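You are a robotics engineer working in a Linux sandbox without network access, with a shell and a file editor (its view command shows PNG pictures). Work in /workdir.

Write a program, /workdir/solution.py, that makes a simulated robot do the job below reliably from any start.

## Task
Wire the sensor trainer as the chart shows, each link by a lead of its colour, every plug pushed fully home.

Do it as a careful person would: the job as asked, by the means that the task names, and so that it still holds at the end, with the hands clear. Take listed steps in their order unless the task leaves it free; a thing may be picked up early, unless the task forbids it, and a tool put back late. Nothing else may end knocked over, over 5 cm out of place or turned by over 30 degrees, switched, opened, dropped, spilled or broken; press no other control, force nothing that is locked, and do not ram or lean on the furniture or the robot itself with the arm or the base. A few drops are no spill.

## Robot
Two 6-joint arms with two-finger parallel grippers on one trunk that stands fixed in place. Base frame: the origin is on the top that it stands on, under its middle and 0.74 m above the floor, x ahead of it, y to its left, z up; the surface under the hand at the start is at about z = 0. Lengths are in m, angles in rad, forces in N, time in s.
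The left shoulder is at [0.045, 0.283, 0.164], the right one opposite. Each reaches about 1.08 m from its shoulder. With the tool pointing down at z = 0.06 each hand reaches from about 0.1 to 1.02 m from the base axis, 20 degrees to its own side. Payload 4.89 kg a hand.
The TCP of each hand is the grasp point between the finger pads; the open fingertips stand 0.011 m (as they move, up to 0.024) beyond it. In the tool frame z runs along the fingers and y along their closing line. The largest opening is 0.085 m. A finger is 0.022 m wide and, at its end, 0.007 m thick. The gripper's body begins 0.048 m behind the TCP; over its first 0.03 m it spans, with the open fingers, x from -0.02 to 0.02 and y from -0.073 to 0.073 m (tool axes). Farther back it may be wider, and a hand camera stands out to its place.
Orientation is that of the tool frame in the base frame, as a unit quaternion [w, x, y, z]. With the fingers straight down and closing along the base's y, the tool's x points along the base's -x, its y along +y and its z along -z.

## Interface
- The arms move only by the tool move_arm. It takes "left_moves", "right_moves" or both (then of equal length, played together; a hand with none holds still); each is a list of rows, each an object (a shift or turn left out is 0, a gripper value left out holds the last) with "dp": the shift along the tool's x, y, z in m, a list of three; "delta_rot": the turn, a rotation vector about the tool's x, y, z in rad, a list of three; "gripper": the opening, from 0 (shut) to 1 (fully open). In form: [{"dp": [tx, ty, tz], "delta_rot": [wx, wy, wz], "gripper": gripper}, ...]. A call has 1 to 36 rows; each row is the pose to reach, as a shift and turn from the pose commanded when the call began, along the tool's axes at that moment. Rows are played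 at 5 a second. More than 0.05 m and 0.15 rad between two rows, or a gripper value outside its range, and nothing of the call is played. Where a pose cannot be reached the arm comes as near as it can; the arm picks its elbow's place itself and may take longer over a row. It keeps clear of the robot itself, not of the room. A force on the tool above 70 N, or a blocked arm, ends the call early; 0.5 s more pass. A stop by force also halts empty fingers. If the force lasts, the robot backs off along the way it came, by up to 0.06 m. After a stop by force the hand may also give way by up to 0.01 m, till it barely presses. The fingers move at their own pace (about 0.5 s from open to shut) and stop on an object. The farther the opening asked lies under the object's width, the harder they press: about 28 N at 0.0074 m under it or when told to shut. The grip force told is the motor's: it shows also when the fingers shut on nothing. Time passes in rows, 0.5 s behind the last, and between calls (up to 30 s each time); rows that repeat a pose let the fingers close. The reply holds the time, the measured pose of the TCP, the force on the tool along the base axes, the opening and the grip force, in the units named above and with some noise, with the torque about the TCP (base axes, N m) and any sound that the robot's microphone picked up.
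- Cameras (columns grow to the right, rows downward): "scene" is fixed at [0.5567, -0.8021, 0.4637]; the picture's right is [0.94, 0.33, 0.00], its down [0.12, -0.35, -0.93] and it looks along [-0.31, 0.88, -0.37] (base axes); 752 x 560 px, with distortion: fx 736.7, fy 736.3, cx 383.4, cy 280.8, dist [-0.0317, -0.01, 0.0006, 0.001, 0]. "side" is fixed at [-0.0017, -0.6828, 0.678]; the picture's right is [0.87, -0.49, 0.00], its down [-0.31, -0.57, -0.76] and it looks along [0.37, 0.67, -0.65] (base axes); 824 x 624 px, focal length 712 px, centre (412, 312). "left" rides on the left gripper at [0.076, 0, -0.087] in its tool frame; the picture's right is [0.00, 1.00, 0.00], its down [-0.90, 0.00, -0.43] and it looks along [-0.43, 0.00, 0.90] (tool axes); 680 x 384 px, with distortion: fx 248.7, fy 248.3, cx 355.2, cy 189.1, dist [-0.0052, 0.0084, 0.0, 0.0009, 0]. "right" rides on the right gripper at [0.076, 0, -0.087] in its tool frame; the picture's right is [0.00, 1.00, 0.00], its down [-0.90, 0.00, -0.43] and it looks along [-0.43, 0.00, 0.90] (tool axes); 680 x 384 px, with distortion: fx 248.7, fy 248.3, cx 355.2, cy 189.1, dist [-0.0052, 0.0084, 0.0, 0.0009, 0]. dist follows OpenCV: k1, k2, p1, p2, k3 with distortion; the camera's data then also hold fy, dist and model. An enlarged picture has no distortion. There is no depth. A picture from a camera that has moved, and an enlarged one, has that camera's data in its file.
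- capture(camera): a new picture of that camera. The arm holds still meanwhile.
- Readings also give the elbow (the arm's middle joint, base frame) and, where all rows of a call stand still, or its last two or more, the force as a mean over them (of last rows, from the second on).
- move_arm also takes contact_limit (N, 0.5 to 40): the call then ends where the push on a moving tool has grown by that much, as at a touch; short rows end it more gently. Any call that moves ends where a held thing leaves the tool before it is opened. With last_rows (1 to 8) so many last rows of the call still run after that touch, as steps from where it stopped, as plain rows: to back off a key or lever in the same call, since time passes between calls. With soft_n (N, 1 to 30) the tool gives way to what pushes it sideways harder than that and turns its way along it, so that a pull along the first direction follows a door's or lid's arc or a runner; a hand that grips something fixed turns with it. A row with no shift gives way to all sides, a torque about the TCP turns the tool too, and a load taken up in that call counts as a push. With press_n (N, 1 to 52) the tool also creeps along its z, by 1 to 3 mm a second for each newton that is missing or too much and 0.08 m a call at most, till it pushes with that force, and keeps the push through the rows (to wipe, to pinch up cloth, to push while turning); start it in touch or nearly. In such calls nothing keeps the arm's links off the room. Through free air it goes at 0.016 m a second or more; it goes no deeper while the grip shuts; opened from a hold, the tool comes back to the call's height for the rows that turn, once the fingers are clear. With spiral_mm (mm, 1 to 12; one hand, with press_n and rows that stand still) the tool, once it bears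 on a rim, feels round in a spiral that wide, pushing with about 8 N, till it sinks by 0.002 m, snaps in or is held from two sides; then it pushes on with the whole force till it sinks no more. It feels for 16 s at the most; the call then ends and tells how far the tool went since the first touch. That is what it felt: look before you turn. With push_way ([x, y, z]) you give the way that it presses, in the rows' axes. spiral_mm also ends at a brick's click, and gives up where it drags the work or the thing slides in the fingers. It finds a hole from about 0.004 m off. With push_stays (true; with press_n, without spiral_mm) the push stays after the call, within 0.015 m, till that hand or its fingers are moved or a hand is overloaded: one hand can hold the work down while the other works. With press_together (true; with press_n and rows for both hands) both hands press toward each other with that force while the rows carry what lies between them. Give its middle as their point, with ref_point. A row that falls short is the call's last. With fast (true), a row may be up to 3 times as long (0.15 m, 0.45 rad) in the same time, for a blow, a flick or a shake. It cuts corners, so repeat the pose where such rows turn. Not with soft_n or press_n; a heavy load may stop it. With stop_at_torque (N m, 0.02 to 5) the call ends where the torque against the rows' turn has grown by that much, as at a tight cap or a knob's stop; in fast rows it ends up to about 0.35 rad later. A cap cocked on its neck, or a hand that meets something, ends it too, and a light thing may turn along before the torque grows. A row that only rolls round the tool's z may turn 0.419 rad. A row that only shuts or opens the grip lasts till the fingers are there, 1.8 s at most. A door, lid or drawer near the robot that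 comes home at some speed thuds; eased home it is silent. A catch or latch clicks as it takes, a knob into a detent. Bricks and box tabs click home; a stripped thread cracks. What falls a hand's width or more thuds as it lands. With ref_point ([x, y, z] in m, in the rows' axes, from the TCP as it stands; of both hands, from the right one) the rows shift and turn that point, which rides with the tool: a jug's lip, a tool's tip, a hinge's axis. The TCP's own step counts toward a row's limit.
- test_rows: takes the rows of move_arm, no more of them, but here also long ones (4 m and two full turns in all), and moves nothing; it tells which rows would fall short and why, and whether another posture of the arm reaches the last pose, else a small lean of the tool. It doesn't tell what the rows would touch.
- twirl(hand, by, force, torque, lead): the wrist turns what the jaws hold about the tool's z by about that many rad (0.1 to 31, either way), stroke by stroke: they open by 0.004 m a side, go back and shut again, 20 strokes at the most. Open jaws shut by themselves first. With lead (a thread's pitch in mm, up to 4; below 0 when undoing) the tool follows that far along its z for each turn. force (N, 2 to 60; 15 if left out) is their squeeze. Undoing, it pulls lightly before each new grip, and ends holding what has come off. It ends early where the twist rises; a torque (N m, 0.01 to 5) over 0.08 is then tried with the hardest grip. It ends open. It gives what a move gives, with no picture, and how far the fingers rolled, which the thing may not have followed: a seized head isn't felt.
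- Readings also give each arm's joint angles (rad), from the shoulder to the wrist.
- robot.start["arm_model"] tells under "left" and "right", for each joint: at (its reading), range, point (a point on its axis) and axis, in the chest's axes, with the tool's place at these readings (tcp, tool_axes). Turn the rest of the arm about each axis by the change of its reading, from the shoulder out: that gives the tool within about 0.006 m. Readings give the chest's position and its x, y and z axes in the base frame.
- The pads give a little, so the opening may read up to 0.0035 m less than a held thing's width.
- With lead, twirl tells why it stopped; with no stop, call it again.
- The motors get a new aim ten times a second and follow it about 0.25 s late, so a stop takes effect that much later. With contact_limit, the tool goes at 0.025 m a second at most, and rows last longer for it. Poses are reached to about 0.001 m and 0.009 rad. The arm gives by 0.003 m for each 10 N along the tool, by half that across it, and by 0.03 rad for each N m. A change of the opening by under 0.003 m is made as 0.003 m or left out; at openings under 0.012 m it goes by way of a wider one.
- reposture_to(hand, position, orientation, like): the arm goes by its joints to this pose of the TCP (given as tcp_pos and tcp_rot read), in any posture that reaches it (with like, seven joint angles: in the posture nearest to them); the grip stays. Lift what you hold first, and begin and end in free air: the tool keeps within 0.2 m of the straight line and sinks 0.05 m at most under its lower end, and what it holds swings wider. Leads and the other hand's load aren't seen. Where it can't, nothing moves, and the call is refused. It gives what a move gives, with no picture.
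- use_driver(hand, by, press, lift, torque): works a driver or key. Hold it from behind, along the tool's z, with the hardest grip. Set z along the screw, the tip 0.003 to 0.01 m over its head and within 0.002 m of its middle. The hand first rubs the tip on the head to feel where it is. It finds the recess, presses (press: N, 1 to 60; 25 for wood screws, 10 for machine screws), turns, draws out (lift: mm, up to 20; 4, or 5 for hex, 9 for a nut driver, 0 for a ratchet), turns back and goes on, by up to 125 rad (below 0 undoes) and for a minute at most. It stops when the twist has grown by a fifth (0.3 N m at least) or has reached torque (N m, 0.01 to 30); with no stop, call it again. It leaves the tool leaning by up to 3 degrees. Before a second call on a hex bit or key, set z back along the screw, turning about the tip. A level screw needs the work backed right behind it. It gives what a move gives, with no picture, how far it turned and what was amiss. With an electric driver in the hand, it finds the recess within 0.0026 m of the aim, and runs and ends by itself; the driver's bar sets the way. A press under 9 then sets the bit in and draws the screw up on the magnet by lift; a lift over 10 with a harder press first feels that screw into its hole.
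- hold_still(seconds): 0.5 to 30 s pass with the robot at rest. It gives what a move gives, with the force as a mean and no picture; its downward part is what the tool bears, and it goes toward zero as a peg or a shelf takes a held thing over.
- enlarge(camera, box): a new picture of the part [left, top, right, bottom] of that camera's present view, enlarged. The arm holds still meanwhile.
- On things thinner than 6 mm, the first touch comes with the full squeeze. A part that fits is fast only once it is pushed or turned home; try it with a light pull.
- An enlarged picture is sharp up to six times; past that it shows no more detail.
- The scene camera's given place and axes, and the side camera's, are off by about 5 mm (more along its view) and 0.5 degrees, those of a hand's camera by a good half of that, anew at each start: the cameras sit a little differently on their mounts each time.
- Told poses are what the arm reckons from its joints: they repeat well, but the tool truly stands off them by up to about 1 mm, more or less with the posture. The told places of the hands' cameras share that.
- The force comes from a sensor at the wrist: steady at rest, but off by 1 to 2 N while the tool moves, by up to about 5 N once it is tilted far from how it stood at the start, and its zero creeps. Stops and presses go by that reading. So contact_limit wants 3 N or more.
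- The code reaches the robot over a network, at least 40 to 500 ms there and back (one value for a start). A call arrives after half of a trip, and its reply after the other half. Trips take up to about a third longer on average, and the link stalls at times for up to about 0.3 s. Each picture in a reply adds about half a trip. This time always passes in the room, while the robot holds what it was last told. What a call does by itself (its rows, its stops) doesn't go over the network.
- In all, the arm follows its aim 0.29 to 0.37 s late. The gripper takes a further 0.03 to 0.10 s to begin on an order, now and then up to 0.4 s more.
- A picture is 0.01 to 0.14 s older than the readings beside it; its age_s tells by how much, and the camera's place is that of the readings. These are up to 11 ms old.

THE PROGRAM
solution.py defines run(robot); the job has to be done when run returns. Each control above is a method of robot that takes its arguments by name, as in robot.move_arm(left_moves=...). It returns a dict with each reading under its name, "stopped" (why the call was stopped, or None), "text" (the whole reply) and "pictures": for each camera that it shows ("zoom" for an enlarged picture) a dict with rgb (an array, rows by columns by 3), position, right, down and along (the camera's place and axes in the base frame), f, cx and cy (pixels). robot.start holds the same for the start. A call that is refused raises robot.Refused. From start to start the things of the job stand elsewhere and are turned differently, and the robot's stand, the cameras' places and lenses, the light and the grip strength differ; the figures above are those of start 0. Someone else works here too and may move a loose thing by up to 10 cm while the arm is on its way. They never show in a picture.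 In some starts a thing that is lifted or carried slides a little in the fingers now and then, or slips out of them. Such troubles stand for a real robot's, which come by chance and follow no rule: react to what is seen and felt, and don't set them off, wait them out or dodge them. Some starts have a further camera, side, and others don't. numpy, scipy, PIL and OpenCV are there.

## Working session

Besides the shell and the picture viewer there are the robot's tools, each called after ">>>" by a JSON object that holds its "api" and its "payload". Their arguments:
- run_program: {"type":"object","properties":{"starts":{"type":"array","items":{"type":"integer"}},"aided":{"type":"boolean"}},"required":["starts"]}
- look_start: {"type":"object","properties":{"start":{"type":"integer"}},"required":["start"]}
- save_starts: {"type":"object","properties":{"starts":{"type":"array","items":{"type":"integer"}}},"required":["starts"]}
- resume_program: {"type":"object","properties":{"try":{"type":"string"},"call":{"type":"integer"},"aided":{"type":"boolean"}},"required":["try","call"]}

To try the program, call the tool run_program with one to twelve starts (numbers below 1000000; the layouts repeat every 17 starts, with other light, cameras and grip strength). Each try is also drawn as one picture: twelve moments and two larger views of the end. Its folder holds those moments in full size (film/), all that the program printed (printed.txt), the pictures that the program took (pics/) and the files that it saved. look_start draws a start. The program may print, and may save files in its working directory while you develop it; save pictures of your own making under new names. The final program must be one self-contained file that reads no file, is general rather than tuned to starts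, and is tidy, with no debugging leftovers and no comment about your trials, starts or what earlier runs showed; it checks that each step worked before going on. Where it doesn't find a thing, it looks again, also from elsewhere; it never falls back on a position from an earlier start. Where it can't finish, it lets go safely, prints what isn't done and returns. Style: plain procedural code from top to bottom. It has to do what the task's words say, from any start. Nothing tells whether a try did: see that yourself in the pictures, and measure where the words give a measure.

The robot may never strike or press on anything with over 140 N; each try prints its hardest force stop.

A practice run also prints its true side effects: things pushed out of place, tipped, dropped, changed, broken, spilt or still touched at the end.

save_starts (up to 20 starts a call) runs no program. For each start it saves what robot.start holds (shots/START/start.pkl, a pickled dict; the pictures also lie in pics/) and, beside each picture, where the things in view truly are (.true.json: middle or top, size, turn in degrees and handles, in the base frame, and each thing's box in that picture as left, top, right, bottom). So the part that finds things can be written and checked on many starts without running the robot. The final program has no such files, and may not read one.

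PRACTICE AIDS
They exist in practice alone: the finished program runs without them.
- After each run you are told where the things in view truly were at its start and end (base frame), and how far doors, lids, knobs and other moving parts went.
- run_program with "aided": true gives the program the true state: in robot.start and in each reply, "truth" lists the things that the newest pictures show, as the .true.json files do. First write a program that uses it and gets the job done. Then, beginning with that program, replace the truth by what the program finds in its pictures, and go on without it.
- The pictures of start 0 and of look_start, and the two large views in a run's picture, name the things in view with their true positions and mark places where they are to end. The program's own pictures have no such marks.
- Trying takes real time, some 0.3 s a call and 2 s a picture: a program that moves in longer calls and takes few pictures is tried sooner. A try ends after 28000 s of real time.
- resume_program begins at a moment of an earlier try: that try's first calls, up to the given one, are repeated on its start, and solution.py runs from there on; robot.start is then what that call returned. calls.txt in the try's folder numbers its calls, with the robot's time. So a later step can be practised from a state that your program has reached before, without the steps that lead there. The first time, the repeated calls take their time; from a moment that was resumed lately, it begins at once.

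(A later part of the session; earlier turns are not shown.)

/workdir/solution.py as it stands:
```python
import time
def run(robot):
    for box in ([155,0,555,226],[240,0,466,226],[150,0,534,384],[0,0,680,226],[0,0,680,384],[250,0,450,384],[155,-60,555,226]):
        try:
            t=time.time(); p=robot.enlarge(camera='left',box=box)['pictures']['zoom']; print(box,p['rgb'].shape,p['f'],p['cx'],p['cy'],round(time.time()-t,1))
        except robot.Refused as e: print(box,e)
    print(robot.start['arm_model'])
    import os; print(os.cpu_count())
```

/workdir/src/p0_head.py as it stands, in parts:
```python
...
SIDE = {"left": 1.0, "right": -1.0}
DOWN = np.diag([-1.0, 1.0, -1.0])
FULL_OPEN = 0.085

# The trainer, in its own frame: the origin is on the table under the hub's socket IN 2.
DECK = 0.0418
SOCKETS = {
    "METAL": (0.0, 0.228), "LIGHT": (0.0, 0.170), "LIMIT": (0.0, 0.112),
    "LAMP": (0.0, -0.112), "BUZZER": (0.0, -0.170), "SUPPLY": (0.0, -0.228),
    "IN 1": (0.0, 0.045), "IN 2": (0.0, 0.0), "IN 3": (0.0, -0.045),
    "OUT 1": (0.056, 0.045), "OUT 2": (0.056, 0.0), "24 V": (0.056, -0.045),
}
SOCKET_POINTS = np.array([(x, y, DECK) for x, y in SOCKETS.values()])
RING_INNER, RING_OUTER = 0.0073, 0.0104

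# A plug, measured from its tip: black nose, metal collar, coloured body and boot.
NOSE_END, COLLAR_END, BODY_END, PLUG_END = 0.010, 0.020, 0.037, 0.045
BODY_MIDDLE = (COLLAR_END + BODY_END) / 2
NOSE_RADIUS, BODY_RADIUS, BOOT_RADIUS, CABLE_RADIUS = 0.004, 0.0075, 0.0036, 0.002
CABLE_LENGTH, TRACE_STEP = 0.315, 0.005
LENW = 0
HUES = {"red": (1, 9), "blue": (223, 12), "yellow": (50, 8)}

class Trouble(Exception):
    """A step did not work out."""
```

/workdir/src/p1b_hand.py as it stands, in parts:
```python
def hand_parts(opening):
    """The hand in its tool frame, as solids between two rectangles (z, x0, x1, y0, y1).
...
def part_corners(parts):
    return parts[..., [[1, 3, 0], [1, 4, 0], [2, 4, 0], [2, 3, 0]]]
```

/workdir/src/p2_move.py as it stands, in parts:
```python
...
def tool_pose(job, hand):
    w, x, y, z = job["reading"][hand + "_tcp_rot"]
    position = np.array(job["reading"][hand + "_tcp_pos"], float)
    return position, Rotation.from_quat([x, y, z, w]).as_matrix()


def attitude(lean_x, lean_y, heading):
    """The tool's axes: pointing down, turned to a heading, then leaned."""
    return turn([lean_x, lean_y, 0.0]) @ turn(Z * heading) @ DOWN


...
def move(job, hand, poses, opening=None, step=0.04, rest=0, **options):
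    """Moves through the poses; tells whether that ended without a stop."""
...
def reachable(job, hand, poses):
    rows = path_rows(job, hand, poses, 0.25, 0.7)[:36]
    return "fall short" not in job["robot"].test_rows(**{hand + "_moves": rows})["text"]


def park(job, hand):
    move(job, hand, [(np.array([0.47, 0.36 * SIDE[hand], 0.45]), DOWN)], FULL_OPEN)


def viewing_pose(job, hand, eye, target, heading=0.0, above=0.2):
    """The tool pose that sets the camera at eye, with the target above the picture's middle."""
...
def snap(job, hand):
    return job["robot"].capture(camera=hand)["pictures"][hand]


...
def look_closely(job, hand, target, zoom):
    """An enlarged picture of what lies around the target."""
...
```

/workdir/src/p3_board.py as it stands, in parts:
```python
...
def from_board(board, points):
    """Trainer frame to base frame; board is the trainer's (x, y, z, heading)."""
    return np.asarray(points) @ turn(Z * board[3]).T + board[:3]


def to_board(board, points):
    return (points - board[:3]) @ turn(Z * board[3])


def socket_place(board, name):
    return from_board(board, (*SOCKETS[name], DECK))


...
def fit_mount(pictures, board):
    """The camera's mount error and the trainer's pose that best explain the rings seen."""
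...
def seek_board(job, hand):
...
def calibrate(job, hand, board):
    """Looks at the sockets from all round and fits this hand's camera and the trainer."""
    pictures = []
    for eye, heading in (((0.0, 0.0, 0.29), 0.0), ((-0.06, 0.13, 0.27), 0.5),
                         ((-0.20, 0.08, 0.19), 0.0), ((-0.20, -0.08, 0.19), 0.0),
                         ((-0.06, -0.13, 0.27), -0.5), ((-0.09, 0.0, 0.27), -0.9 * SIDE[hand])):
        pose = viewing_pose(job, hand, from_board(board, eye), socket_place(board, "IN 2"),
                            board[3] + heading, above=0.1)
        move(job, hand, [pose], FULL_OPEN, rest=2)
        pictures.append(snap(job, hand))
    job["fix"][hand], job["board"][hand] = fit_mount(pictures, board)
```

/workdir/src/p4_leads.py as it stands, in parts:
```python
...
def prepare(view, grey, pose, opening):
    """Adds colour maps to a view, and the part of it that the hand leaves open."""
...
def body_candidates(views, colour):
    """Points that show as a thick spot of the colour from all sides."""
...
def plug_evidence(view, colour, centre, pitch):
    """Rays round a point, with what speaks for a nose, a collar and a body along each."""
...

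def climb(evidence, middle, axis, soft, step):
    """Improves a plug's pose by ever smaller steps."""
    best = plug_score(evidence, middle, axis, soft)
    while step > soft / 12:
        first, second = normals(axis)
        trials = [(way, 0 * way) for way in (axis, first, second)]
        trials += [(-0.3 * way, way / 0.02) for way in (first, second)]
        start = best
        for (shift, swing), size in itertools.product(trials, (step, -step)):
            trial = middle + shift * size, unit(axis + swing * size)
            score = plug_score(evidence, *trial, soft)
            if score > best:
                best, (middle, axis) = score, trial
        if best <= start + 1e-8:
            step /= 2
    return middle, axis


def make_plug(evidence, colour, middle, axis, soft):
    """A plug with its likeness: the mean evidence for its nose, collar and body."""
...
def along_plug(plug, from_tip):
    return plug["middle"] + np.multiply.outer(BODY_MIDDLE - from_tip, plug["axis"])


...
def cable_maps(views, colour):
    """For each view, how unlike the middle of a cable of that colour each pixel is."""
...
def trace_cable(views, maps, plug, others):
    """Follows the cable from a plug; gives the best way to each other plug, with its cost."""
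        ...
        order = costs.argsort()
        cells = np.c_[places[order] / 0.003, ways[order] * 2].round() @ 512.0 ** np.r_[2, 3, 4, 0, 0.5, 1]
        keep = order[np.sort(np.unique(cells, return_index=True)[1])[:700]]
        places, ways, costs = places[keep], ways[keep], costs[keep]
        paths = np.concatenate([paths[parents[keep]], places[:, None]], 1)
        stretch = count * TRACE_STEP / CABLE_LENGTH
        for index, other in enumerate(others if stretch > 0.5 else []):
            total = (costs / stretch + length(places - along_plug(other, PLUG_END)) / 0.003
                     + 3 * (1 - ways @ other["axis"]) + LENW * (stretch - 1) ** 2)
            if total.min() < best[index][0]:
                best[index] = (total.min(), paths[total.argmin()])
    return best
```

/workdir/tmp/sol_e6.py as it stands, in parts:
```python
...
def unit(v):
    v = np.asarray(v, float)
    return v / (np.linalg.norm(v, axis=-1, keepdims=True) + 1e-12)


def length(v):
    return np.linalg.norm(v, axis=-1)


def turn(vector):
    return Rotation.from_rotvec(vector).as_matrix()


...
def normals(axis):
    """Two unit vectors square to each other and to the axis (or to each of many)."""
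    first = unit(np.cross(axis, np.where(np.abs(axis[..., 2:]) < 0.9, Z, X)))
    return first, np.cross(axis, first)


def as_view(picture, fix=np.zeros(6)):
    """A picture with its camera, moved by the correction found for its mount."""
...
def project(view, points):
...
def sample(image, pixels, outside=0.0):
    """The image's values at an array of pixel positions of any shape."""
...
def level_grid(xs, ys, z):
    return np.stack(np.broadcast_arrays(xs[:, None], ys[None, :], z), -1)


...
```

View /workdir/tmp/c.png

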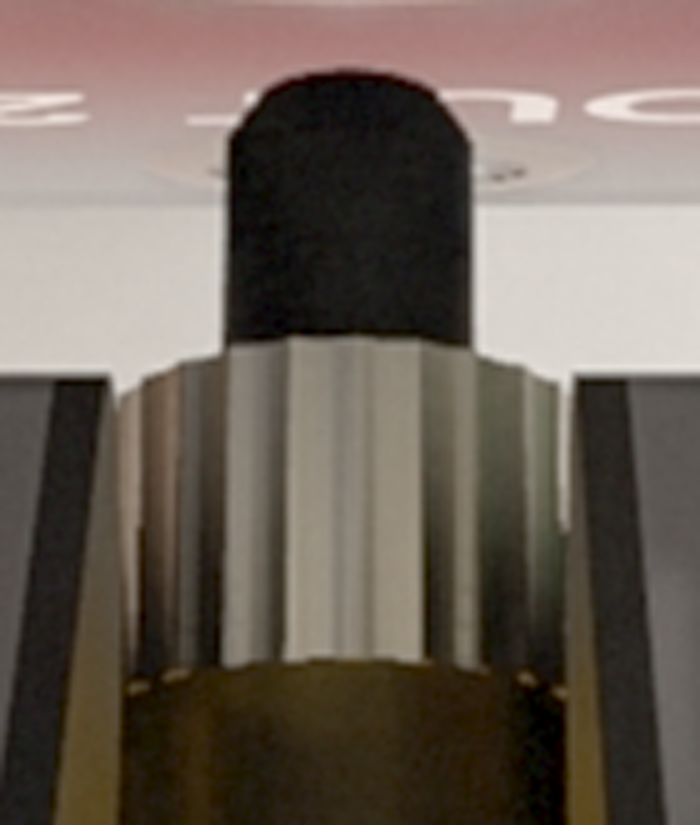

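```bash
cd /workdir && python3 - <<'EOF'
import re
p='src/p0_head.py'; s=open(p).read()
s=s.replace("LENW = 0\n","")
s=s.replace("RING_INNER, RING_OUTER = 0.0073, 0.0104\n","""RING_INNER, RING_OUTER = 0.0073, 0.0104
TRAINER_BOXES = np.array([[(-0.027, -0.250, 0.0), (0.077, 0.250, DECK)],
                          [(-0.042, -0.272, 0.0), (0.090, 0.272, 0.008)],
                          [(0.041, -0.185, 0.0), (0.069, -0.098, 0.066)],
                          [(0.041, 0.098, 0.0), (0.069, 0.242, 0.062)]])
CHART_FOOT, CHART_UP = np.array([0.105, 0.0, 0.0]), np.array([0.5, 0.0, 0.866])
""")
s=s.replace("FULL_OPEN = 0.085\n","FULL_OPEN = 0.085\nPAD_CORNER = np.array([-0.011, 0.0, 0.0235])\n")
open(p,'w').write(s)

p='src/p3_board.py'; s=open(p).read()
s=s.replace("""    job["fix"][hand], job["board"][hand] = fit_mount(pictures, board)
""","""    job["fix"][hand], job["board"][hand] = fit_mount(pictures, board)
    table = level_grid(np.arange(-0.16, -0.06, 0.005), np.arange(-0.25, 0.25, 0.005), 0.0)
    shades = sample(pictures[0]["rgb"], project(as_view(pictures[0]), from_board(board, table)))
    job["grey"][hand] = np.median(shades, (0, 1))
""")
open(p,'w').write(s)

p='src/p4_leads.py'; s=open(p).read()
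s=s.replace("LENW * (stretch - 1) ** 2","60 * max(abs(stretch - 1) - 0.02, 0)")
open(p,'w').write(s)
EOF
cat > src/p5_survey.py <<'EOF'
def look_at(job, hand, target, zoom):
    return prepare(look_closely(job, hand, target, zoom), job["grey"][hand],
                   tool_pose(job, hand), job["reading"][hand + "_gripper_width"])


def look_around(job, hand, target, eyes, zoom):
    views = []
    for eye in eyes:
        move(job, hand, [viewing_pose(job, hand, eye, target)], FULL_OPEN, rest=1)
        views.append(look_at(job, hand, target, zoom))
    return views


def trainer_gap(board, points):
    """How far points are from the trainer and its chart; below zero inside them."""
    local = to_board(board, points)
    gaps = [np.maximum(low - local, local - high).max(-1) for low, high in TRAINER_BOXES]
    return np.min(gaps + [(local - CHART_FOOT) @ np.cross(CHART_UP, Y)], 0)


def settle(board, plug):
    """The plug, raised where the pictures put it a little into the table."""
    ends = along_plug(plug, np.array([NOSE_END, BODY_END]))
    lowest = board[2] + BODY_RADIUS * length(plug["axis"][:2])
    ends[:, 2] = np.maximum(ends[:, 2], lowest)
    axis = unit(ends[0] - ends[1])
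    return dict(plug, middle=ends[1] + (BODY_END - BODY_MIDDLE) * axis, axis=axis)


def is_plug(plug):
    return (plug["likeness"] > (-0.15, -0.2, 0.25)).all() and plug["likeness"].sum() > 0.6


def seated_plug(views, board, colour, socket):
    middle = socket_place(board, socket) + (BODY_MIDDLE - NOSE_END) * Z
    evidence = [plug_evidence(view, colour, middle, 0.0013) for view in views]
    return dict(make_plug(evidence, colour, middle, -Z, 0.001), socket=socket)


def find_plugs(views, board, colour, seated):
    """The seated plugs of a colour, followed by the loose ones, the likeliest first."""
    spots = [spot for spot in body_candidates(views, colour)
             if trainer_gap(board, spot) > 0.003 and abs(spot[1]) < 0.6
             and all(length(spot - plug["middle"]) > 0.011 for plug in seated)]
    plugs = list(seated)
    for plug in sorted((fit_plug(views, colour, spot) for spot in spots),
                       key=lambda plug: -plug["likeness"].sum()):
        if (is_plug(plug) and trainer_gap(board, along_plug(plug, NOSE_END + 0.003)) > 0
                and all(length(plug["middle"] - other["middle"]) > 0.012 for other in plugs)):
            plugs.append(settle(board, plug))
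    return plugs


def best_pairs(costs, ends):
    """The cheapest way to pair the ends, as its cost and its pairs; an end may stay single."""
    if len(ends) < 2:
        return LONE_END_COST * len(ends), []
    cost, pairs = best_pairs(costs, ends[1:])
    ways = [(cost + LONE_END_COST, pairs)]
    for mate in ends[1:]:
        cost, pairs = best_pairs(costs, [end for end in ends[1:] if end != mate])
        ways.append((cost + costs[ends[0], mate], pairs + [(ends[0], mate)]))
    return min(ways)


def pair_up(views, colour, plugs):
    """Joins plugs into leads by following their cables."""
    maps = cable_maps(views, colour)
    traces = [trace_cable(views, maps, plug, plugs) for plug in plugs]
    costs = np.array([[cost for cost, _ in trace] for trace in traces])
    leads = []
    for first, second in best_pairs(np.minimum(costs, costs.T), list(range(len(plugs))))[1]:
        cost, path = traces[first][second]
        if costs[second, first] < cost:
            cost, path = costs[second, first], traces[second][first][1][::-1]
        leads.append({"colour": colour, "ends": (plugs[first], plugs[second]),
                      "cable": path, "cost": cost})
    return leads


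def survey(job, hand, side, variant):
    """Looks over one half of the table; gives its plugs and its leads."""
    board = job["board"][hand]
    target = np.array([board[0] / 2 + 0.055, board[1] + 0.14 * side, 0.0])
    swerve = 0.04 * np.array([np.sin(2.4 * variant), np.sin(1.3 * variant), 0.0])
    eyes = [(0.17, 0.0, 0.50), (0.02, 0.20 * side, 0.46), (-0.11, 0.0, 0.47),
            (0.02, -0.22 * side, 0.46)]
    views = look_around(job, hand, target + swerve * Y, target + swerve + eyes, 1.5)
    scene = {"plugs": [], "leads": [], "views": views}
    for colour in HUES:
        seated = [seated_plug(views, board, colour, socket)
                  for socket in job["seated"] if job["seated"][socket] == colour]
        plugs = find_plugs(views, board, colour, seated)[:8]
        scene["plugs"] += plugs
        scene["leads"] += pair_up(views, colour, plugs)
    return scene


def inspect(job, hand, plug):
    """The plug's pose anew, from two enlarged views."""
    board = job["board"][hand]
    over = np.clip(plug["middle"], (0.22, -0.25, 0.42), (board[0], 0.25, 0.42))
    eyes = over + np.outer([-0.19, 0.19], Y * SIDE[hand])
    views = look_around(job, hand, plug["middle"], eyes, 4.5)
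    evidence = [plug_evidence(view, plug["colour"], along_plug(plug, PLUG_END / 2), 0.0007)
                for view in views]
    pose = climb(evidence, plug["middle"], plug["axis"], 0.0012, 0.002)
    found = make_plug(evidence, plug["colour"], *pose, 0.0007)
    if not is_plug(found):
        raise Trouble(f"the {plug['colour']} plug is no longer where it was seen")
    return settle(board, found)


EOF
cat > src/p6_grip.py <<'EOF'
# ---------------------------------------------------------------- choosing a grip

def obstacles(scene, spared=None, spared_lead=None):
    """The plugs and cables as rows of (x, y, z, radius, weight)."""
    rows = [np.zeros((0, 5))]
    for plug in scene["plugs"]:
        if plug is not spared:
            centres = along_plug(plug, np.array([0.003, 0.014, 0.024, 0.033, 0.042]))
            radii = [NOSE_RADIUS, BODY_RADIUS, BODY_RADIUS, BODY_RADIUS, BOOT_RADIUS]
            rows.append(np.c_[centres, radii, np.full(5, 20.0 if plug["socket"] else 3.0)])
    for lead in scene["leads"]:
        if lead is not spared_lead:
            cable = lead["cable"]
            if any(end is spared for end in lead["ends"]):
                cable = cable[5:] if lead["ends"][0] is spared else cable[:-5]
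            rows.append(np.c_[cable, np.tile([CABLE_RADIUS, 0.5], (len(cable), 1))])
    return np.concatenate(rows)


def part_gaps(parts, points):
    """How far points in the tool frame are from the nearest of the hand's parts."""
    x, y, z = (points[..., None, k] for k in range(3))
    front, rear = parts[:, 0].T, parts[:, 1].T
    share = np.clip((z - front[0]) / (rear[0] - front[0]), 0, 1)
    x0, x1, y0, y1 = (front[k] + share * (rear[k] - front[k]) for k in range(1, 5))
    gaps = np.maximum([x0 - x, y0 - y, z - front[0]], [x - x1, y - y1, rear[0] - z])
    return np.sqrt((np.maximum(gaps, 0) ** 2).sum(0).min(-1))


def hand_model(opening):
    """The hand's parts with the space between its pads, and points on its surface."""
    parts = hand_parts(opening)
    corners = part_corners(parts)
    rims = np.concatenate([corners, (corners + np.roll(corners, 1, 2)) / 2], 2)
    skin = np.linspace(rims[:, 0], rims[:, 1], 5, axis=1)
    jaws = parts[:1].copy()
    jaws[..., 3:] = -opening / 2, opening / 2
    return np.concatenate([parts, jaws]), skin.reshape(len(parts), -1, 3)


def crowding(board, things, model, position, axes, shifts):
    """A cost for all that the hand comes near at this pose and at shifts of it."""
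    parts, skin = model
    things = things[length(things[:, :3] - position + 0.07 * axes[:, 2]) < 0.17]
    local = (things[:, :3] - position - shifts[:, None]) @ axes
    gaps = part_gaps(parts, local).min(0) - things[:, 3]
    cost = things[:, 4] @ np.clip((0.003 - gaps) / 0.005, 0, None) ** 2
    skin = skin @ axes.T + position
    cost += (max(0.005 - trainer_gap(board, skin).min(), 0) / 0.0015) ** 2
    cost += (max(0.004 + board[2] - skin[2:, :, 2].min(), 0) / 0.001) ** 2
    return cost + (max(axes[2, 2] + 0.53, 0) / 0.03) ** 2


def grip_at(board, plug, slant, roll, opening, aside):
    """The tool's pose for a grip, or None; slant is its angle to the plug's cable end."""
    axis = plug["axis"]
    outward = Z - 0.3 * abs(axis[2]) ** 4 * X
    outward = turn(axis * roll) @ unit(outward - (outward @ axis) * axis)
    along = np.cos(slant) * axis - np.sin(slant) * outward
    camera_side = np.sin(slant) * axis + np.cos(slant) * outward
    axes = np.column_stack([camera_side, np.cross(along, camera_side), along])
    corner = along_plug(plug, NOSE_END + 0.0035 + 0.022 * np.sin(slant)) - GRIP_DEPTH * outward
    position = corner - axes @ PAD_CORNER + aside * axes[:, 1]
    lowest = (part_corners(hand_parts(opening)[:2]) @ axes[2]).min() + position[2]
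    shallower = max(board[2] + 0.0005 - lowest, 0) / max(outward[2], 0.05)
    if shallower > 0.0035:
        return None
    return {"position": position + shallower * outward, "axes": axes, "outward": outward,
            "choice": (slant, roll, opening, aside),
            "cost": ((slant - 0.8) / 0.3) ** 2 + (shallower / 0.0025) ** 2 + abs(aside) / 0.004
            + 0.6 * abs(roll) + abs(opening - 0.027) / 0.008}


def plan_grips(board, scene, plug):
    """The grips on a plug, the best first."""
    things = obstacles(scene, plug)
    rolls = [0.0, 0.17, -0.17, 0.35, -0.35, 0.6, -0.6, 1.0, -1.0, 1.5, -1.5]
    grips = []
    for opening, aside in ((0.027, 0.0), (0.021, 0.0), (0.023, 0.002), (0.023, -0.002)):
        model = hand_model(opening)
        for slant, roll in itertools.product((0.6, 0.8, 0.9, 1.0), rolls):
            grip = grip_at(board, plug, slant, roll, opening, aside)
            if grip is not None:
                way_in = np.outer([0.0, 0.008, 0.02, 0.04, 0.07], grip["outward"])
                grip["cost"] += crowding(board, things, model, grip["position"], grip["axes"],
                                         way_in)
                grips.append(grip)
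    return sorted(grips, key=lambda grip: grip["cost"])


def approach(grip, distance):
    return grip["position"] + distance * grip["outward"], grip["axes"]


def way_down(grip):
    """The poses that lead from high above to just before a grip."""
    near = approach(grip, 0.07)[0]
    return [(np.r_[near[:2], 0.27], grip["axes"]), approach(grip, 0.07), approach(grip, 0.028)]


def pick(job, hand, scene, plug):
    """Grips the plug and lifts it; gives its pose in the tool frame."""
    board = job["board"][hand]
    plug.update(inspect(job, hand, plug))
    grips = plan_grips(board, scene, plug)[:40]
    grip = next((grip for grip in grips
                 if reachable(job, hand, way_down(grip) + [approach(grip, 0.0)])), None)
    if grip is None:
        raise Trouble(f"the {hand} hand cannot reach the {plug['colour']} plug")
    opening = grip["choice"][2]
    job["way out"] = way_down(grip)[1::-1]
    if not move(job, hand, way_down(grip), opening, 0.03, rest=2):
        raise Trouble("the way to the plug is blocked")
    view = look_at(job, hand, plug["middle"], 2.5)
    evidence = [plug_evidence(view, plug["colour"], along_plug(plug, PLUG_END / 2), 0.0007)]
    pose = climb(evidence, plug["middle"], plug["axis"], 0.0012, 0.002,
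                 unit(plug["middle"] - view["eye"]))
    found = settle(board, make_plug(evidence, plug["colour"], *pose, 0.0007))
    if not is_plug(found) or length(found["middle"] - plug["middle"]) > 0.012:
        raise Trouble(f"the {plug['colour']} plug has moved")
    grip = grip_at(board, found, *grip["choice"]) or grip
    move(job, hand, [approach(grip, 0.02)], step=0.01)
    move(job, hand, [approach(grip, 0.0)], step=0.003, rest=1, contact_limit=8)
    if length(tool_pose(job, hand)[0] - grip["position"]) > 0.004:
        raise Trouble("the fingers do not get down beside the plug")
    position, axes = tool_pose(job, hand)
    move(job, hand, [(position - grip["choice"][3] * axes[:, 1], axes)], 0.0, rest=4)
    position, axes = tool_pose(job, hand)
    check_hold(job, hand)
    move(job, hand, [(position + 0.06 * Z, axes)], step=0.015)
    return dict(found, middle=(found["middle"] - position) @ axes * [1, 0, 1],
                axis=unit(found["axis"] @ axes * [1, 0, 1]))


def holds(job, hand):
    return abs(job["reading"][hand + "_gripper_width"] - 2 * BODY_RADIUS) < 0.0025


def check_hold(job, hand):
    if not holds(job, hand):
        raise Trouble("the plug is not between the fingers")


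EOF
cat > src/p7_insert.py <<'EOF'
# ---------------------------------------------------------------- plugging in

def in_base(held, position, axes):
    return dict(held, middle=position + axes @ held["middle"], axis=axes @ held["axis"])


def upright(held, tip, heading):
    """The tool's pose that stands the held plug upright, with its tip at that place."""
    slant = np.arctan2(held["axis"][0], held["axis"][2])
    axes = turn(Z * heading) @ turn(-Y * slant) @ DOWN
    return tip - axes @ along_plug(held, 0.0), axes


def way_in(held, place, heading):
    """The poses that lead from before the trainer to above a socket."""
    return [upright(held, place + 0.035 * Z - back * turn(Z * heading) @ X, heading)
            for back in (0.07, 0.0)]


def choose_heading(job, hand, things, held, place):
    """The side from which the hand comes to a socket."""
    board, model = job["board"][hand], hand_model(RELEASE_OPENING)
    costs = {}
    for heading in board[3] + np.arange(-0.9, 0.91, 0.15):
        position, axes = upright(held, place - NOSE_END * Z, heading)
        shifts = np.array([0 * Z, 0.02 * Z, 0.045 * Z, -0.03 * axes[:, 2]])
        costs[heading] = (crowding(board, things, model, position, axes, shifts)
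                          + 4 * (heading - board[3]) ** 2)
    for heading in sorted(costs, key=costs.get):
        if reachable(job, hand, way_in(held, place, heading)
                     + [upright(held, place - 0.022 * Z, heading)]):
            return heading
    raise Trouble(f"the {hand} hand cannot reach the socket")


def steepest(profile, places):
    """Where a profile rises most steeply."""
    slope = ndimage.gaussian_filter1d(profile, 2, order=1, mode="nearest")
    near = np.abs(np.arange(len(slope)) - slope.argmax()) < 8
    weight = np.maximum(slope - slope.max() / 2, 0) * near + 1e-9
    return places @ weight / weight.sum()


def measure_held(job, hand, held):
    """The held plug's pose anew, from the outline of its nose."""
    position, axes = tool_pose(job, hand)
    plug = in_base(held, position, axes)
    view = look_closely(job, hand, along_plug(plug, 0.004), 5.5)
    along, across = np.arange(-300, 400) * 5e-5, np.arange(-140, 141) * 5e-5
    image = sample(view["rgb"].mean(2).astype(np.float32),
                   project(view, along_plug(plug, along)[:, None] + across[:, None] * axes[:, 1]))
    shade = np.log(image + 8)
    core, sides = shade[:, 100:181].mean(1), shade[:, np.r_[10:40, 241:271]].mean(1)
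    contrast = [min(core[row - 30:row].mean(), sides[row + 30:row + 130].mean())
                - core[row:row + 130].mean() for row in range(30, 570)]
    if max(contrast) < 0.3:
        raise Trouble("the plug's nose does not show between the fingers")
    row = 30 + int(np.argmax(contrast))
    profile = np.median(image[row + 50:row + 140], 0)
    left, right = steepest(profile[100::-1], across[100::-1]), steepest(profile[180:], across[180:])
    end = steepest(-image[row - 30:row + 30, 115:166].mean(1), along[row - 30:row + 30])
    end += 0.003 * abs(unit(along_plug(plug, end) - view["eye"]) @ plug["axis"])
    seen = along_plug(plug, end) + (left + right) / 2 * axes[:, 1]
    deeper = (seen - view["eye"]) * (NOSE_WIDTH / (right - left) - 1) * DEPTH_TRUST
    axis = unit(plug["axis"] + 0.5 * deeper / BODY_MIDDLE)
    return dict(held, middle=(seen + deeper - BODY_MIDDLE * axis - position) @ axes,
                axis=unit(axis @ axes * [1, 0, 1]), raw=(max(contrast), end, left, right))


def nudge(job, hand, shift, step=0.002, rest=2):
    """Shifts the hand's aim, whatever it is pressing on."""
    position, axes = tool_pose(job, hand)
    return move(job, hand, [(position + shift, axes)], step=step, rest=rest)


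def tip_depth(job, hand, held, place):
    return place[2] - along_plug(in_base(held, *tool_pose(job, hand)), 0.0)[2]


def enter_socket(job, hand, held, place, heading):
    """Feels for the socket's mouth; tells whether the nose went in."""
    for ahead, aside in ((0, 0), (2, 0), (-2, 0), (4, 0), (-4, 0), (1, 1.7), (-1, -1.7),
                         (-1, 1.7), (1, -1.7)):
        mouth = place + turn(Z * heading) @ [ahead / 1000, aside / 1000, 0.0]
        move(job, hand, [upright(held, mouth + 0.003 * Z, heading)], step=0.008, rest=1)
        check_hold(job, hand)
        free = job["reading"][hand + "_wrist_force"][2]
        nudge(job, hand, -0.007 * Z)
        if job["reading"][hand + "_wrist_force"][2] - free < 4:
            return True
        nudge(job, hand, 0.007 * Z, 0.004, 0)
    return False


def push_home(job, hand, held, place):
    """Pushes the entered plug down firmly, eases off, and tells whether it is home."""
    stroke = NOSE_END + 0.0105 - tip_depth(job, hand, held, place)
    start = tool_pose(job, hand)[0]
    stopped = not nudge(job, hand, -stroke * Z)
    snapped = "snap" in job["reading"]["text"]
    depth = tip_depth(job, hand, held, place)
    if not stopped:
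        nudge(job, hand, tool_pose(job, hand)[0] - start + (stroke - 0.001) * Z, 0.004, 1)
    return snapped and depth > NOSE_END - 0.0015


def plug_in(job, hand, things, held, socket):
    place = socket_place(job["board"][hand], socket)
    check_hold(job, hand)
    heading = choose_heading(job, hand, things, held, place)
    if not move(job, hand, way_in(held, place, heading), step=0.02, rest=2):
        raise Trouble(f"the way to {socket} is blocked")
    position, axes = tool_pose(job, hand)
    back = -turn(Z * heading) @ X
    job["way out"] = [(position + 0.07 * back + 0.02 * Z, axes),
                      (np.r_[(place + 0.16 * back)[:2], 0.26], attitude(0.0, -0.3, heading))]
    for _ in range(2):
        check_hold(job, hand)
        held = measure_held(job, hand, held)
        if enter_socket(job, hand, held, place, heading) and push_home(job, hand, held, place):
            job["seated"][socket] = held["colour"]
            return
        move(job, hand, way_in(held, place, heading)[1:], step=0.008, rest=2)
    raise Trouble(f"the plug does not go home in {socket}")


def withdraw(job, hand):
    """Lets go and leaves by the way that was noted for it."""
    if job["way out"]:
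        move(job, hand, [tool_pose(job, hand)], RELEASE_OPENING, rest=3)
        move(job, hand, job["way out"], step=0.02)
        job["way out"] = []


EOF
cat > src/p9_main.py <<'EOF'
# ---------------------------------------------------------------- the job

def read_chart(job, hand):
    return [("SUPPLY", "24 V", "red"), ("BUZZER", "OUT 2", "blue"), ("LAMP", "OUT 1", "blue"),
            ("METAL", "IN 1", "yellow"), ("LIGHT", "IN 3", "yellow"), ("LIMIT", "IN 2", "yellow")]


def choose_plug(job, hand, scene, link):
    """The lead and the plug that carry a link further, and the socket for that plug."""
    *sockets, colour = link
    board = job["board"][hand]
    leads = [lead for lead in scene["leads"]
             if lead["colour"] == colour and not lead["ends"][1]["socket"]]
    empty = [socket for socket in sockets if socket not in job["seated"]]
    if len(empty) == 1:
        for lead in leads:
            if lead["ends"][0]["socket"] in sockets:
                return lead, lead["ends"][1], empty[0]
        raise Trouble(f"the loose end for {empty[0]} is not found")
    place, choices = socket_place(board, empty[0]), []
    for lead in leads:
        for plug, mate in (lead["ends"], lead["ends"][::-1]):
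            grips = [] if lead["ends"][0]["socket"] else plan_grips(board, scene, plug)
            if grips:
                crossed = (plug["middle"] - mate["middle"])[1] * SOCKETS[empty[0]][1] < 0
                cost = grips[0]["cost"] + 10 * abs(plug["middle"][1] - place[1]) + 1.5 * crossed
                choices.append((cost, lead, plug))
    if not choices:
        raise Trouble(f"no loose {colour} lead is found")
    return (*min(choices, key=lambda choice: choice[0])[1:], empty[0])


def set_up(robot):
    """Finds the trainer and calibrates both hand cameras on it."""
    job = {"robot": robot, "reading": robot.start, "lens": {}, "mount": {}, "fix": {},
           "board": {}, "grey": {}, "seated": {}, "way out": []}
    for hand in SIDE:
        lens = job["lens"][hand] = as_view(snap(job, hand))
        position, axes = tool_pose(job, hand)
        job["mount"][hand] = (lens["eye"] - position) @ axes, axes.T @ lens["axes"]
        job["fix"][hand] = np.zeros(6)
    park(job, "right")
    calibrate(job, "left", seek_board(job, "left"))
    park(job, "left")
    calibrate(job, "right", job["board"]["left"])
    return job


def run(robot):
    job = set_up(robot)
    hand = "right"
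    links = read_chart(job, hand)
    for link in links:
        side = np.sign(SOCKETS[link[0]][1])
        failures = 0
        while failures < 3 and not all(socket in job["seated"] for socket in link[:2]):
            wanted = "left" if side > 0 else "right"
            if wanted != hand:
                park(job, hand)
                hand = wanted
            try:
                scene = survey(job, hand, side, failures)
                lead, plug, socket = choose_plug(job, hand, scene, link)
                held = pick(job, hand, scene, plug)
                plug_in(job, hand, obstacles(scene, plug, lead), held, socket)
            except Trouble as trouble:
                print(f"Trying again: {trouble}.")
                failures += 1
            withdraw(job, hand)
    survey(job, hand, 0.7, 0)
    park(job, hand)
    print(len(job["seated"]))
EOF
python3 - <<'EOF'
p='/workdir/src/p0_head.py'; s=open(p).read()
s=s.replace('HUES =','NOSE_WIDTH, DEPTH_TRUST = 0.008, 0.0\nLONE_END_COST = 25.0\nGRIP_DEPTH, RELEASE_OPENING = 0.0085, 0.025\nHUES =')
open(p,'w').write(s)
p='/workdir/src/p4_leads.py'; s=open(p).read()
s=s.replace('''def climb(evidence, middle, axis, soft, step):
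    """Improves a plug's pose by ever smaller steps."""''','''def climb(evidence, middle, axis, soft, step, sight=None):
    """Improves a plug's pose by ever smaller steps; with a line of sight, only across that."""''')
s=s.replace('''        first, second = normals(axis)
        trials = [(way, 0 * way) for way in (axis, first, second)]
        trials += [(-0.3 * way, way / 0.02) for way in (first, second)]
''','''        ways = normals(axis) if sight is None else [unit(np.cross(axis, sight))]
        trials = [(way, 0 * way) for way in (axis, *ways)]
        trials += [(-0.3 * way, way / 0.02) for way in ways]
''')
open(p,'w').write(s)
p='/workdir/src/p2_move.py'; s=open(p).read()
s=s.replace("np.array([0.47, 0.36 * SIDE[hand], 0.45])","np.array([0.45, 0.56 * SIDE[hand], 0.45])")
open(p,'w').write(s)
EOF
cat > dev/debug.py <<'EOF'


# ======== development wrappers
import pickle as _pk, time as _tm, builtins as _bi
_L = open('log.txt', 'w'); _D = {'n': 0, 'calls': 0, 't': 0, 'truth': None}
def _log(*a):
    _bi.print(f"[{_D['calls']} {_D['t']:.0f}s]", *a, file=_L); _L.flush()
def print(*a):
    _log('PRINT', *a)
def _mm(v): return np.round(np.asarray(v) * 1000, 1).tolist()
def _desc(p):
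    c = along_plug(p, 0.0225); t = ''
    tr = [t for t in (_D['truth'] or []) if 'plug' in t['name'] and 'centre' in t and length(c - t['centre']) < 0.015]
    if tr:
        tr = min(tr, key=lambda t: length(c - t['centre'])); t = f" TRUE err {_mm(c - tr['centre'])} hd {tr.get('yaw', -90) + 90:.0f} tilt {tr.get('tilt')}"
    return f"{p['colour']} {p['socket'] or ''} {np.round(c*1000).astype(int).tolist()} hd {np.degrees(np.arctan2(-p['axis'][1], -p['axis'][0])):.0f} tilt {np.degrees(np.arccos(-p['axis'][2])):.0f} lk {np.round(p['likeness'], 2).tolist()}" + t
def _wrap(name):
    def deco(g):
        f = globals()[name]
        globals()[name] = lambda *a, **k: g(f, *a, **k)
    return deco
def _draw(scene, name):
    ims = []
    for v in scene['views']:
        im = v['rgb'][..., ::-1].copy()
        for k, l in enumerate(scene['leads']):
            for q in project(v, l['cable'])[::2]: cv2.circle(im, tuple(int(x) for x in q.round()), 1, [(0, 255, 0), (255, 0, 255), (255, 255, 0)][k % 3], -1)
        for k, p in enumerate(scene['plugs']):
            q = project(v, along_plug(p, np.array([0, 0.045]))).round().astype(int)
            cv2.line(im, tuple(q[0].tolist()), tuple(q[1].tolist()), (255, 255, 255), 1); cv2.putText(im, str(k), tuple((q[0] + [4, -2]).tolist()), 0, 0.4, (255, 255, 255))
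        ims.append(im)
    cv2.imwrite(name, np.vstack([np.hstack(ims[:2]), np.hstack(ims[2:4])]))
@_wrap('survey')
def _(f, job, hand, *a, **k):
    sc = f(job, hand, *a, **k); _D['n'] += 1
    _log('SURVEY', _D['n'], hand)
    for i, p in enumerate(sc['plugs']): _log('   plug', i, _desc(p))
    ix = lambda p: [i for i, q in enumerate(sc['plugs']) if q is p][0]
    _log('  leads', [(ix(l['ends'][0]), ix(l['ends'][1]), round(float(l['cost']), 1), len(l['cable']) * 5 - 5) for l in sc['leads']])
    _draw(sc, f"sv{_D['n']:02d}.jpg")
    keys = ('rgb', 'eye', 'axes', 'f', 'centre', 'dist')
    _pk.dump({'hand': hand, 'job': {k: v for k, v in job.items() if k not in ('robot', 'reading')}, 'truth': _D['truth'],
              'plugs': sc['plugs'], 'leads': sc['leads'], 'views': [{k: v[k] for k in keys} for v in sc['views']]}, open(f"sv{_D['n']:02d}.pkl", 'wb'))
    return sc
@_wrap('inspect')
def _(f, job, hand, plug):
    _log('TARGET', _desc(plug)); r = f(job, hand, plug); _log('  inspect', _desc(r)); return r
@_wrap('plan_grips')
def _(f, board, scene, plug, *a, **k):
    t = _tm.process_time(); r = f(board, scene, plug, *a, **k)
    _log('   grips', _mm(plug['middle']), [(np.round(g['choice'], 3).tolist(), round(float(g['cost']), 1)) for g in r[:1]], f'{_tm.process_time()-t:.1f}s'); return r
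@_wrap('make_plug')
def _(f, ev, *a):
    r = f(ev, *a)
    if len(ev) < 3: _log('  look', len(ev), _desc(r))
    return r
@_wrap('reachable')
def _(f, *a):
    r = f(*a)
    if not r: _log('   unreachable', _D['test'][:200].replace('\n', ' | '))
    return r
@_wrap('pick')
def _(f, job, hand, *a, **k):
    r = f(job, hand, *a, **k); _log('  picked tip', _mm(along_plug(r, 0.0)), 'w', job['reading'][hand + '_gripper_width'], job['reading'][hand + '_gripper_force']); return r
@_wrap('choose_heading')
def _(f, *a):
    r = f(*a); _log('  heading', round(r, 2)); return r
@_wrap('measure_held')
def _(f, job, hand, held):
    r = f(job, hand, held); c, e, l, rr = r['raw']
    _log(f"  held contrast {c:.2f} end {e*1000:.2f} mid {(l+rr)*500:.2f} width {(rr-l)*1000:.3f}", _desc(in_base(r, *tool_pose(job, hand)))); return r
@_wrap('nudge')
def _(f, job, hand, shift, *a, **k):
    p = tool_pose(job, hand)[0]; F = np.array(job['reading'][hand + '_wrist_force']); r = f(job, hand, shift, *a, **k)
    if shift[2] < 0: _log('   nudge', _mm(shift[2]), 'went', _mm(tool_pose(job, hand)[0] - p), 'dF', np.round(job['reading'][hand + '_wrist_force'] - F, 1).tolist(), 'T', job['reading'][hand + '_torque'])
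    return r
@_wrap('push_home')
def _(f, job, hand, held, place, *a):
    r = f(job, hand, held, place, *a); _log('  HOME' if r else '  NOT HOME', 'depth', _mm(tip_depth(job, hand, held, place)), 'xy', _mm((along_plug(in_base(held, *tool_pose(job, hand)), 0.005) - place)[:2]), 'F', job['reading'][hand + '_wrist_force']); return r
@_wrap('run')
def _(f, robot):
    def hook(name):
        g = getattr(robot, name)
        def h(**k):
            r = g(**k); _D['calls'] += 1; _D['t'] = r.get('time_s', _D['t'])
            if name in ('capture', 'enlarge'): _D['truth'] = r.get('truth')
            if name == 'test_rows': _D['test'] = r['text']
            if name == 'move_arm':
                x = [l for l in r['text'].split('\n') if not l.startswith(('left_', 'right_', 'chest', 'time_s')) and 'joints allow' not in l]
                if x: _log('   >>', ' | '.join(x)[:260])
            return r
        setattr(robot, name, h)
    for n in ('move_arm', 'capture', 'enlarge', 'test_rows'): hook(n)
    t = _tm.time()
    try: f(robot)
    except Exception:
        import traceback; _log(traceback.format_exc()); raise
    _log('real', round(_tm.time() - t))
EOF
cat > build.sh <<'EOF'
#!/bin/bash
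cd /workdir; cat $(ls src/p*.py | LC_ALL=C sort) > solution.py
[ "$1" = final ] || cat dev/debug.py >> solution.py
python3 -m py_compile solution.py; rm -rf __pycache__; wc -l solution.py
EOF
chmod +x build.sh; ./build.sh
```

```text
1107 solution.py
```

>>> {"api": "run_program", "payload": {"starts": [4,12,14,0], "aided": true}}

```text
start 4: the program ran to its end; ended at 1016 s after 437 calls; force stops 0; side effects: none; picture: runs/011_start4/film.png
truly, at the start (base frame, m): yellow lead middle [0.247, 0.275, 0.003]; yellow plug middle [0.163, 0.324, 0.008], turned -105.0 degrees; yellow plug middle [0.15, 0.275, 0.008], turned -105.0 degrees; yellow lead middle [0.238, 0.15, 0.003]; yellow plug middle [0.14, 0.149, 0.008], turned -74.0 degrees; yellow plug middle [0.155, 0.099, 0.008], turned -74.0 degrees; yellow lead middle [0.368, 0.095, 0.006]; yellow plug middle [0.315, 0.121, 0.008], turned -96.0 degrees; yellow plug middle [0.309, 0.069, 0.008], turned -96.0 degrees; blue lead middle [0.261, -0.041, 0.003]; blue plug middle [0.19, -0.002, 0.008], turned -128.0 degrees; blue plug middle [0.158, -0.043, 0.008], turned -128.0 degrees; blue lead middle [0.362, -0.111, 0.003]; blue plug middle [0.307, -0.074, 0.008], turned -107.0 degrees; blue plug middle [0.292, -0.123, 0.008], turned -107.0 degrees; red lead middle [0.404, -0.277, 0.003]
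truly, at the end (base frame, m): yellow lead middle [0.461, 0.181, 0.13]; yellow plug middle [0.428, 0.273, 0.054], turned -63.0 degrees; yellow plug middle [0.428, 0.09, 0.054], turned -60.0 degrees; yellow lead middle [0.452, 0.111, 0.13]; yellow plug middle [0.428, 0.215, 0.054], turned -77.0 degrees; yellow plug middle [0.428, 0.0, 0.054], turned -45.0 degrees; yellow lead middle [0.437, 0.102, 0.103]; yellow plug middle [0.429, 0.045, 0.054], turned -126.0 degrees; yellow plug middle [0.428, 0.157, 0.054], turned -91.0 degrees; blue lead middle [0.464, 0.029, 0.139]; blue plug middle [0.484, 0.09, 0.054], turned -95.0 degrees; blue plug middle [0.428, -0.067, 0.054], turned -95.0 degrees; blue lead middle [0.467, -0.031, 0.124]; blue plug middle [0.484, 0.045, 0.054], turned -94.0 degrees; blue plug middle [0.428, -0.125, 0.054], turned -91.0 degrees; red lead middle [0.45, -0.118, 0.078]

start 12: the program ran to its end; ended at 1277 s after 677 calls; force stops 2, the hardest at 72 N; side effects: none; picture: runs/011_start12/film.png
truly, at the start (base frame, m): yellow lead middle [0.406, 0.234, 0.019]; yellow plug middle [0.327, 0.287, 0.008], turned -94.0 degrees; yellow plug middle [0.323, 0.236, 0.008], turned -94.0 degrees; yellow lead middle [0.299, 0.145, 0.003]; yellow plug middle [0.208, 0.179, 0.008], turned -95.0 degrees; yellow plug middle [0.203, 0.128, 0.008], turned -95.0 degrees; yellow lead middle [0.371, -0.001, 0.003]; yellow plug middle [0.318, 0.021, 0.008], turned -81.0 degrees; yellow plug middle [0.326, -0.03, 0.008], turned -81.0 degrees; blue lead middle [0.297, -0.138, 0.003]; blue plug middle [0.206, -0.101, 0.008], turned -97.0 degrees; blue plug middle [0.199, -0.152, 0.008], turned -97.0 degrees; blue lead middle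 [0.362, -0.237, 0.01]; blue plug middle [0.285, -0.211, 0.008], turned -91.0 degrees; blue plug middle [0.284, -0.263, 0.008], turned -91.0 degrees; red lead middle [0.311, -0.344, 0.003]
truly, at the end (base frame, m): yellow lead middle [0.429, 0.051, 0.092]; yellow plug middle [0.429, 0.057, 0.054], turned -69.0 degrees; yellow plug middle [0.429, -0.055, 0.054], turned 66.0 degrees; yellow lead middle [0.461, 0.079, 0.131]; yellow plug middle [0.428, 0.173, 0.054], turned -83.0 degrees; yellow plug middle [0.429, -0.01, 0.054], turned -50.0 degrees; yellow lead middle [0.416, 0.084, 0.068]; yellow plug middle [0.429, 0.115, 0.054], turned -92.0 degrees; yellow plug middle [0.351, 0.041, 0.008], turned -49.0 degrees; blue lead middle [0.404, -0.135, 0.084]; blue plug middle [0.43, -0.225, 0.054], turned 117.0 degrees; blue plug middle [0.381, -0.154, 0.01], turned 157.0 degrees; blue lead middle [0.442, -0.136, 0.072]; blue plug middle [0.37, -0.114, 0.011], turned 169.0 degrees; blue plug middle [0.43, -0.167, 0.054], turned 137.0 degrees; red lead middle [0.454, -0.218, 0.077]

start 14: the program ran to its end; ended at 974 s after 438 calls; force stops 0; side effects: none; picture: runs/011_start14/film.png
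truly, at the start (base frame, m): yellow lead middle [0.343, 0.256, 0.003]; yellow plug middle [0.252, 0.27, 0.008], turned -80.0 degrees; yellow plug middle [0.261, 0.219, 0.008], turned -80.0 degrees; yellow lead middle [0.318, 0.126, 0.003]; yellow plug middle [0.232, 0.174, 0.008], turned -104.0 degrees; yellow plug middle [0.22, 0.123, 0.008], turned -104.0 degrees; yellow lead middle [0.29, 0.041, 0.004]; yellow plug middle [0.199, 0.075, 0.008], turned -98.0 degrees; yellow plug middle [0.192, 0.024, 0.008], turned -98.0 degrees; blue lead middle [0.362, -0.047, 0.003]; blue plug middle [0.296, -0.012, 0.008], turned -85.0 degrees; blue plug middle [0.3, -0.063, 0.008], turned -85.0 degrees; blue lead middle [0.258, -0.111, 0.003]; blue plug middle [0.157, -0.125, 0.008], turned -57.0 degrees; blue plug middle [0.185, -0.168, 0.008], turned -57.0 degrees; red lead middle [0.344, -0.313, 0.003]
truly, at the end (base frame, m): yellow lead middle [0.47, 0.213, 0.064]; yellow plug middle [0.428, 0.223, 0.054], turned -77.0 degrees; yellow plug middle [0.372, 0.192, 0.011], turned -42.0 degrees; yellow lead middle [0.447, 0.062, 0.131]; yellow plug middle [0.428, 0.165, 0.054], turned -52.0 degrees; yellow plug middle [0.428, -0.05, 0.054], turned -31.0 degrees; yellow lead middle [0.458, 0.055, 0.14]; yellow plug middle [0.428, 0.107, 0.054], turned -94.0 degrees; yellow plug middle [0.428, -0.005, 0.054], turned -39.0 degrees; blue lead middle [0.473, -0.049, 0.124]; blue plug middle [0.484, 0.04, 0.054], turned -130.0 degrees; blue plug middle [0.428, -0.117, 0.054], turned -95.0 degrees; blue lead middle [0.483, -0.102, 0.133]; blue plug middle [0.484, -0.005, 0.054], turned -126.0 degrees; blue plug middle [0.428, -0.175, 0.054], turned -103.0 degrees; red lead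 middle [0.453, -0.17, 0.078]

start 0: the program ran to its end; ended at 726 s after 357 calls; force stops 0; side effects: none; picture: runs/011_start0/film.png
truly, at the start (base frame, m): yellow lead middle [0.374, 0.217, 0.004]; yellow plug middle [0.307, 0.248, 0.008], turned -78.0 degrees; yellow plug middle [0.318, 0.197, 0.008], turned -78.0 degrees; yellow lead middle [0.343, 0.099, 0.003]; yellow plug middle [0.264, 0.13, 0.008], turned -102.0 degrees; yellow plug middle [0.253, 0.079, 0.008], turned -102.0 degrees; yellow lead middle [0.332, 0.0, 0.003]; yellow plug middle [0.236, 0.03, 0.008], turned -80.0 degrees; yellow plug middle [0.245, -0.021, 0.008], turned -81.0 degrees; blue lead middle [0.29, -0.139, 0.006]; blue plug middle [0.208, -0.084, 0.007], turned -109.0 degrees; blue plug middle [0.191, -0.134, 0.008], turned -104.0 degrees; blue lead middle [0.269, -0.2, 0.004]; blue plug middle [0.17, -0.206, 0.007], turned -72.0 degrees; blue plug middle [0.188, -0.254, 0.008], turned -73.0 degrees; red lead middle [0.203, -0.193, 0.003]
truly, at the end (base frame, m): yellow lead middle [0.436, 0.061, 0.095]; yellow plug middle [0.427, -0.01, 0.055], turned -138.0 degrees; yellow plug middle [0.428, 0.173, 0.054], turned -94.0 degrees; yellow lead middle [0.438, 0.014, 0.13]; yellow plug middle [0.428, 0.115, 0.054], turned -84.0 degrees; yellow plug middle [0.428, -0.1, 0.054], turned -52.0 degrees; yellow lead middle [0.468, -0.016, 0.127]; yellow plug middle [0.428, 0.057, 0.054], turned -97.0 degrees; yellow plug middle [0.428, -0.055, 0.054], turned -81.0 degrees; blue lead middle [0.424, -0.077, 0.039]; blue plug middle [0.307, -0.122, 0.009], turned -55.0 degrees; blue plug middle [0.433, -0.169, 0.05], turned -58.0 degrees; blue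 lead middle [0.269, -0.2, 0.004]; blue plug middle [0.169, -0.205, 0.008], turned -72.0 degrees; blue plug middle [0.188, -0.254, 0.008], turned -73.0 degrees; red lead middle [0.202, -0.194, 0.003]
```

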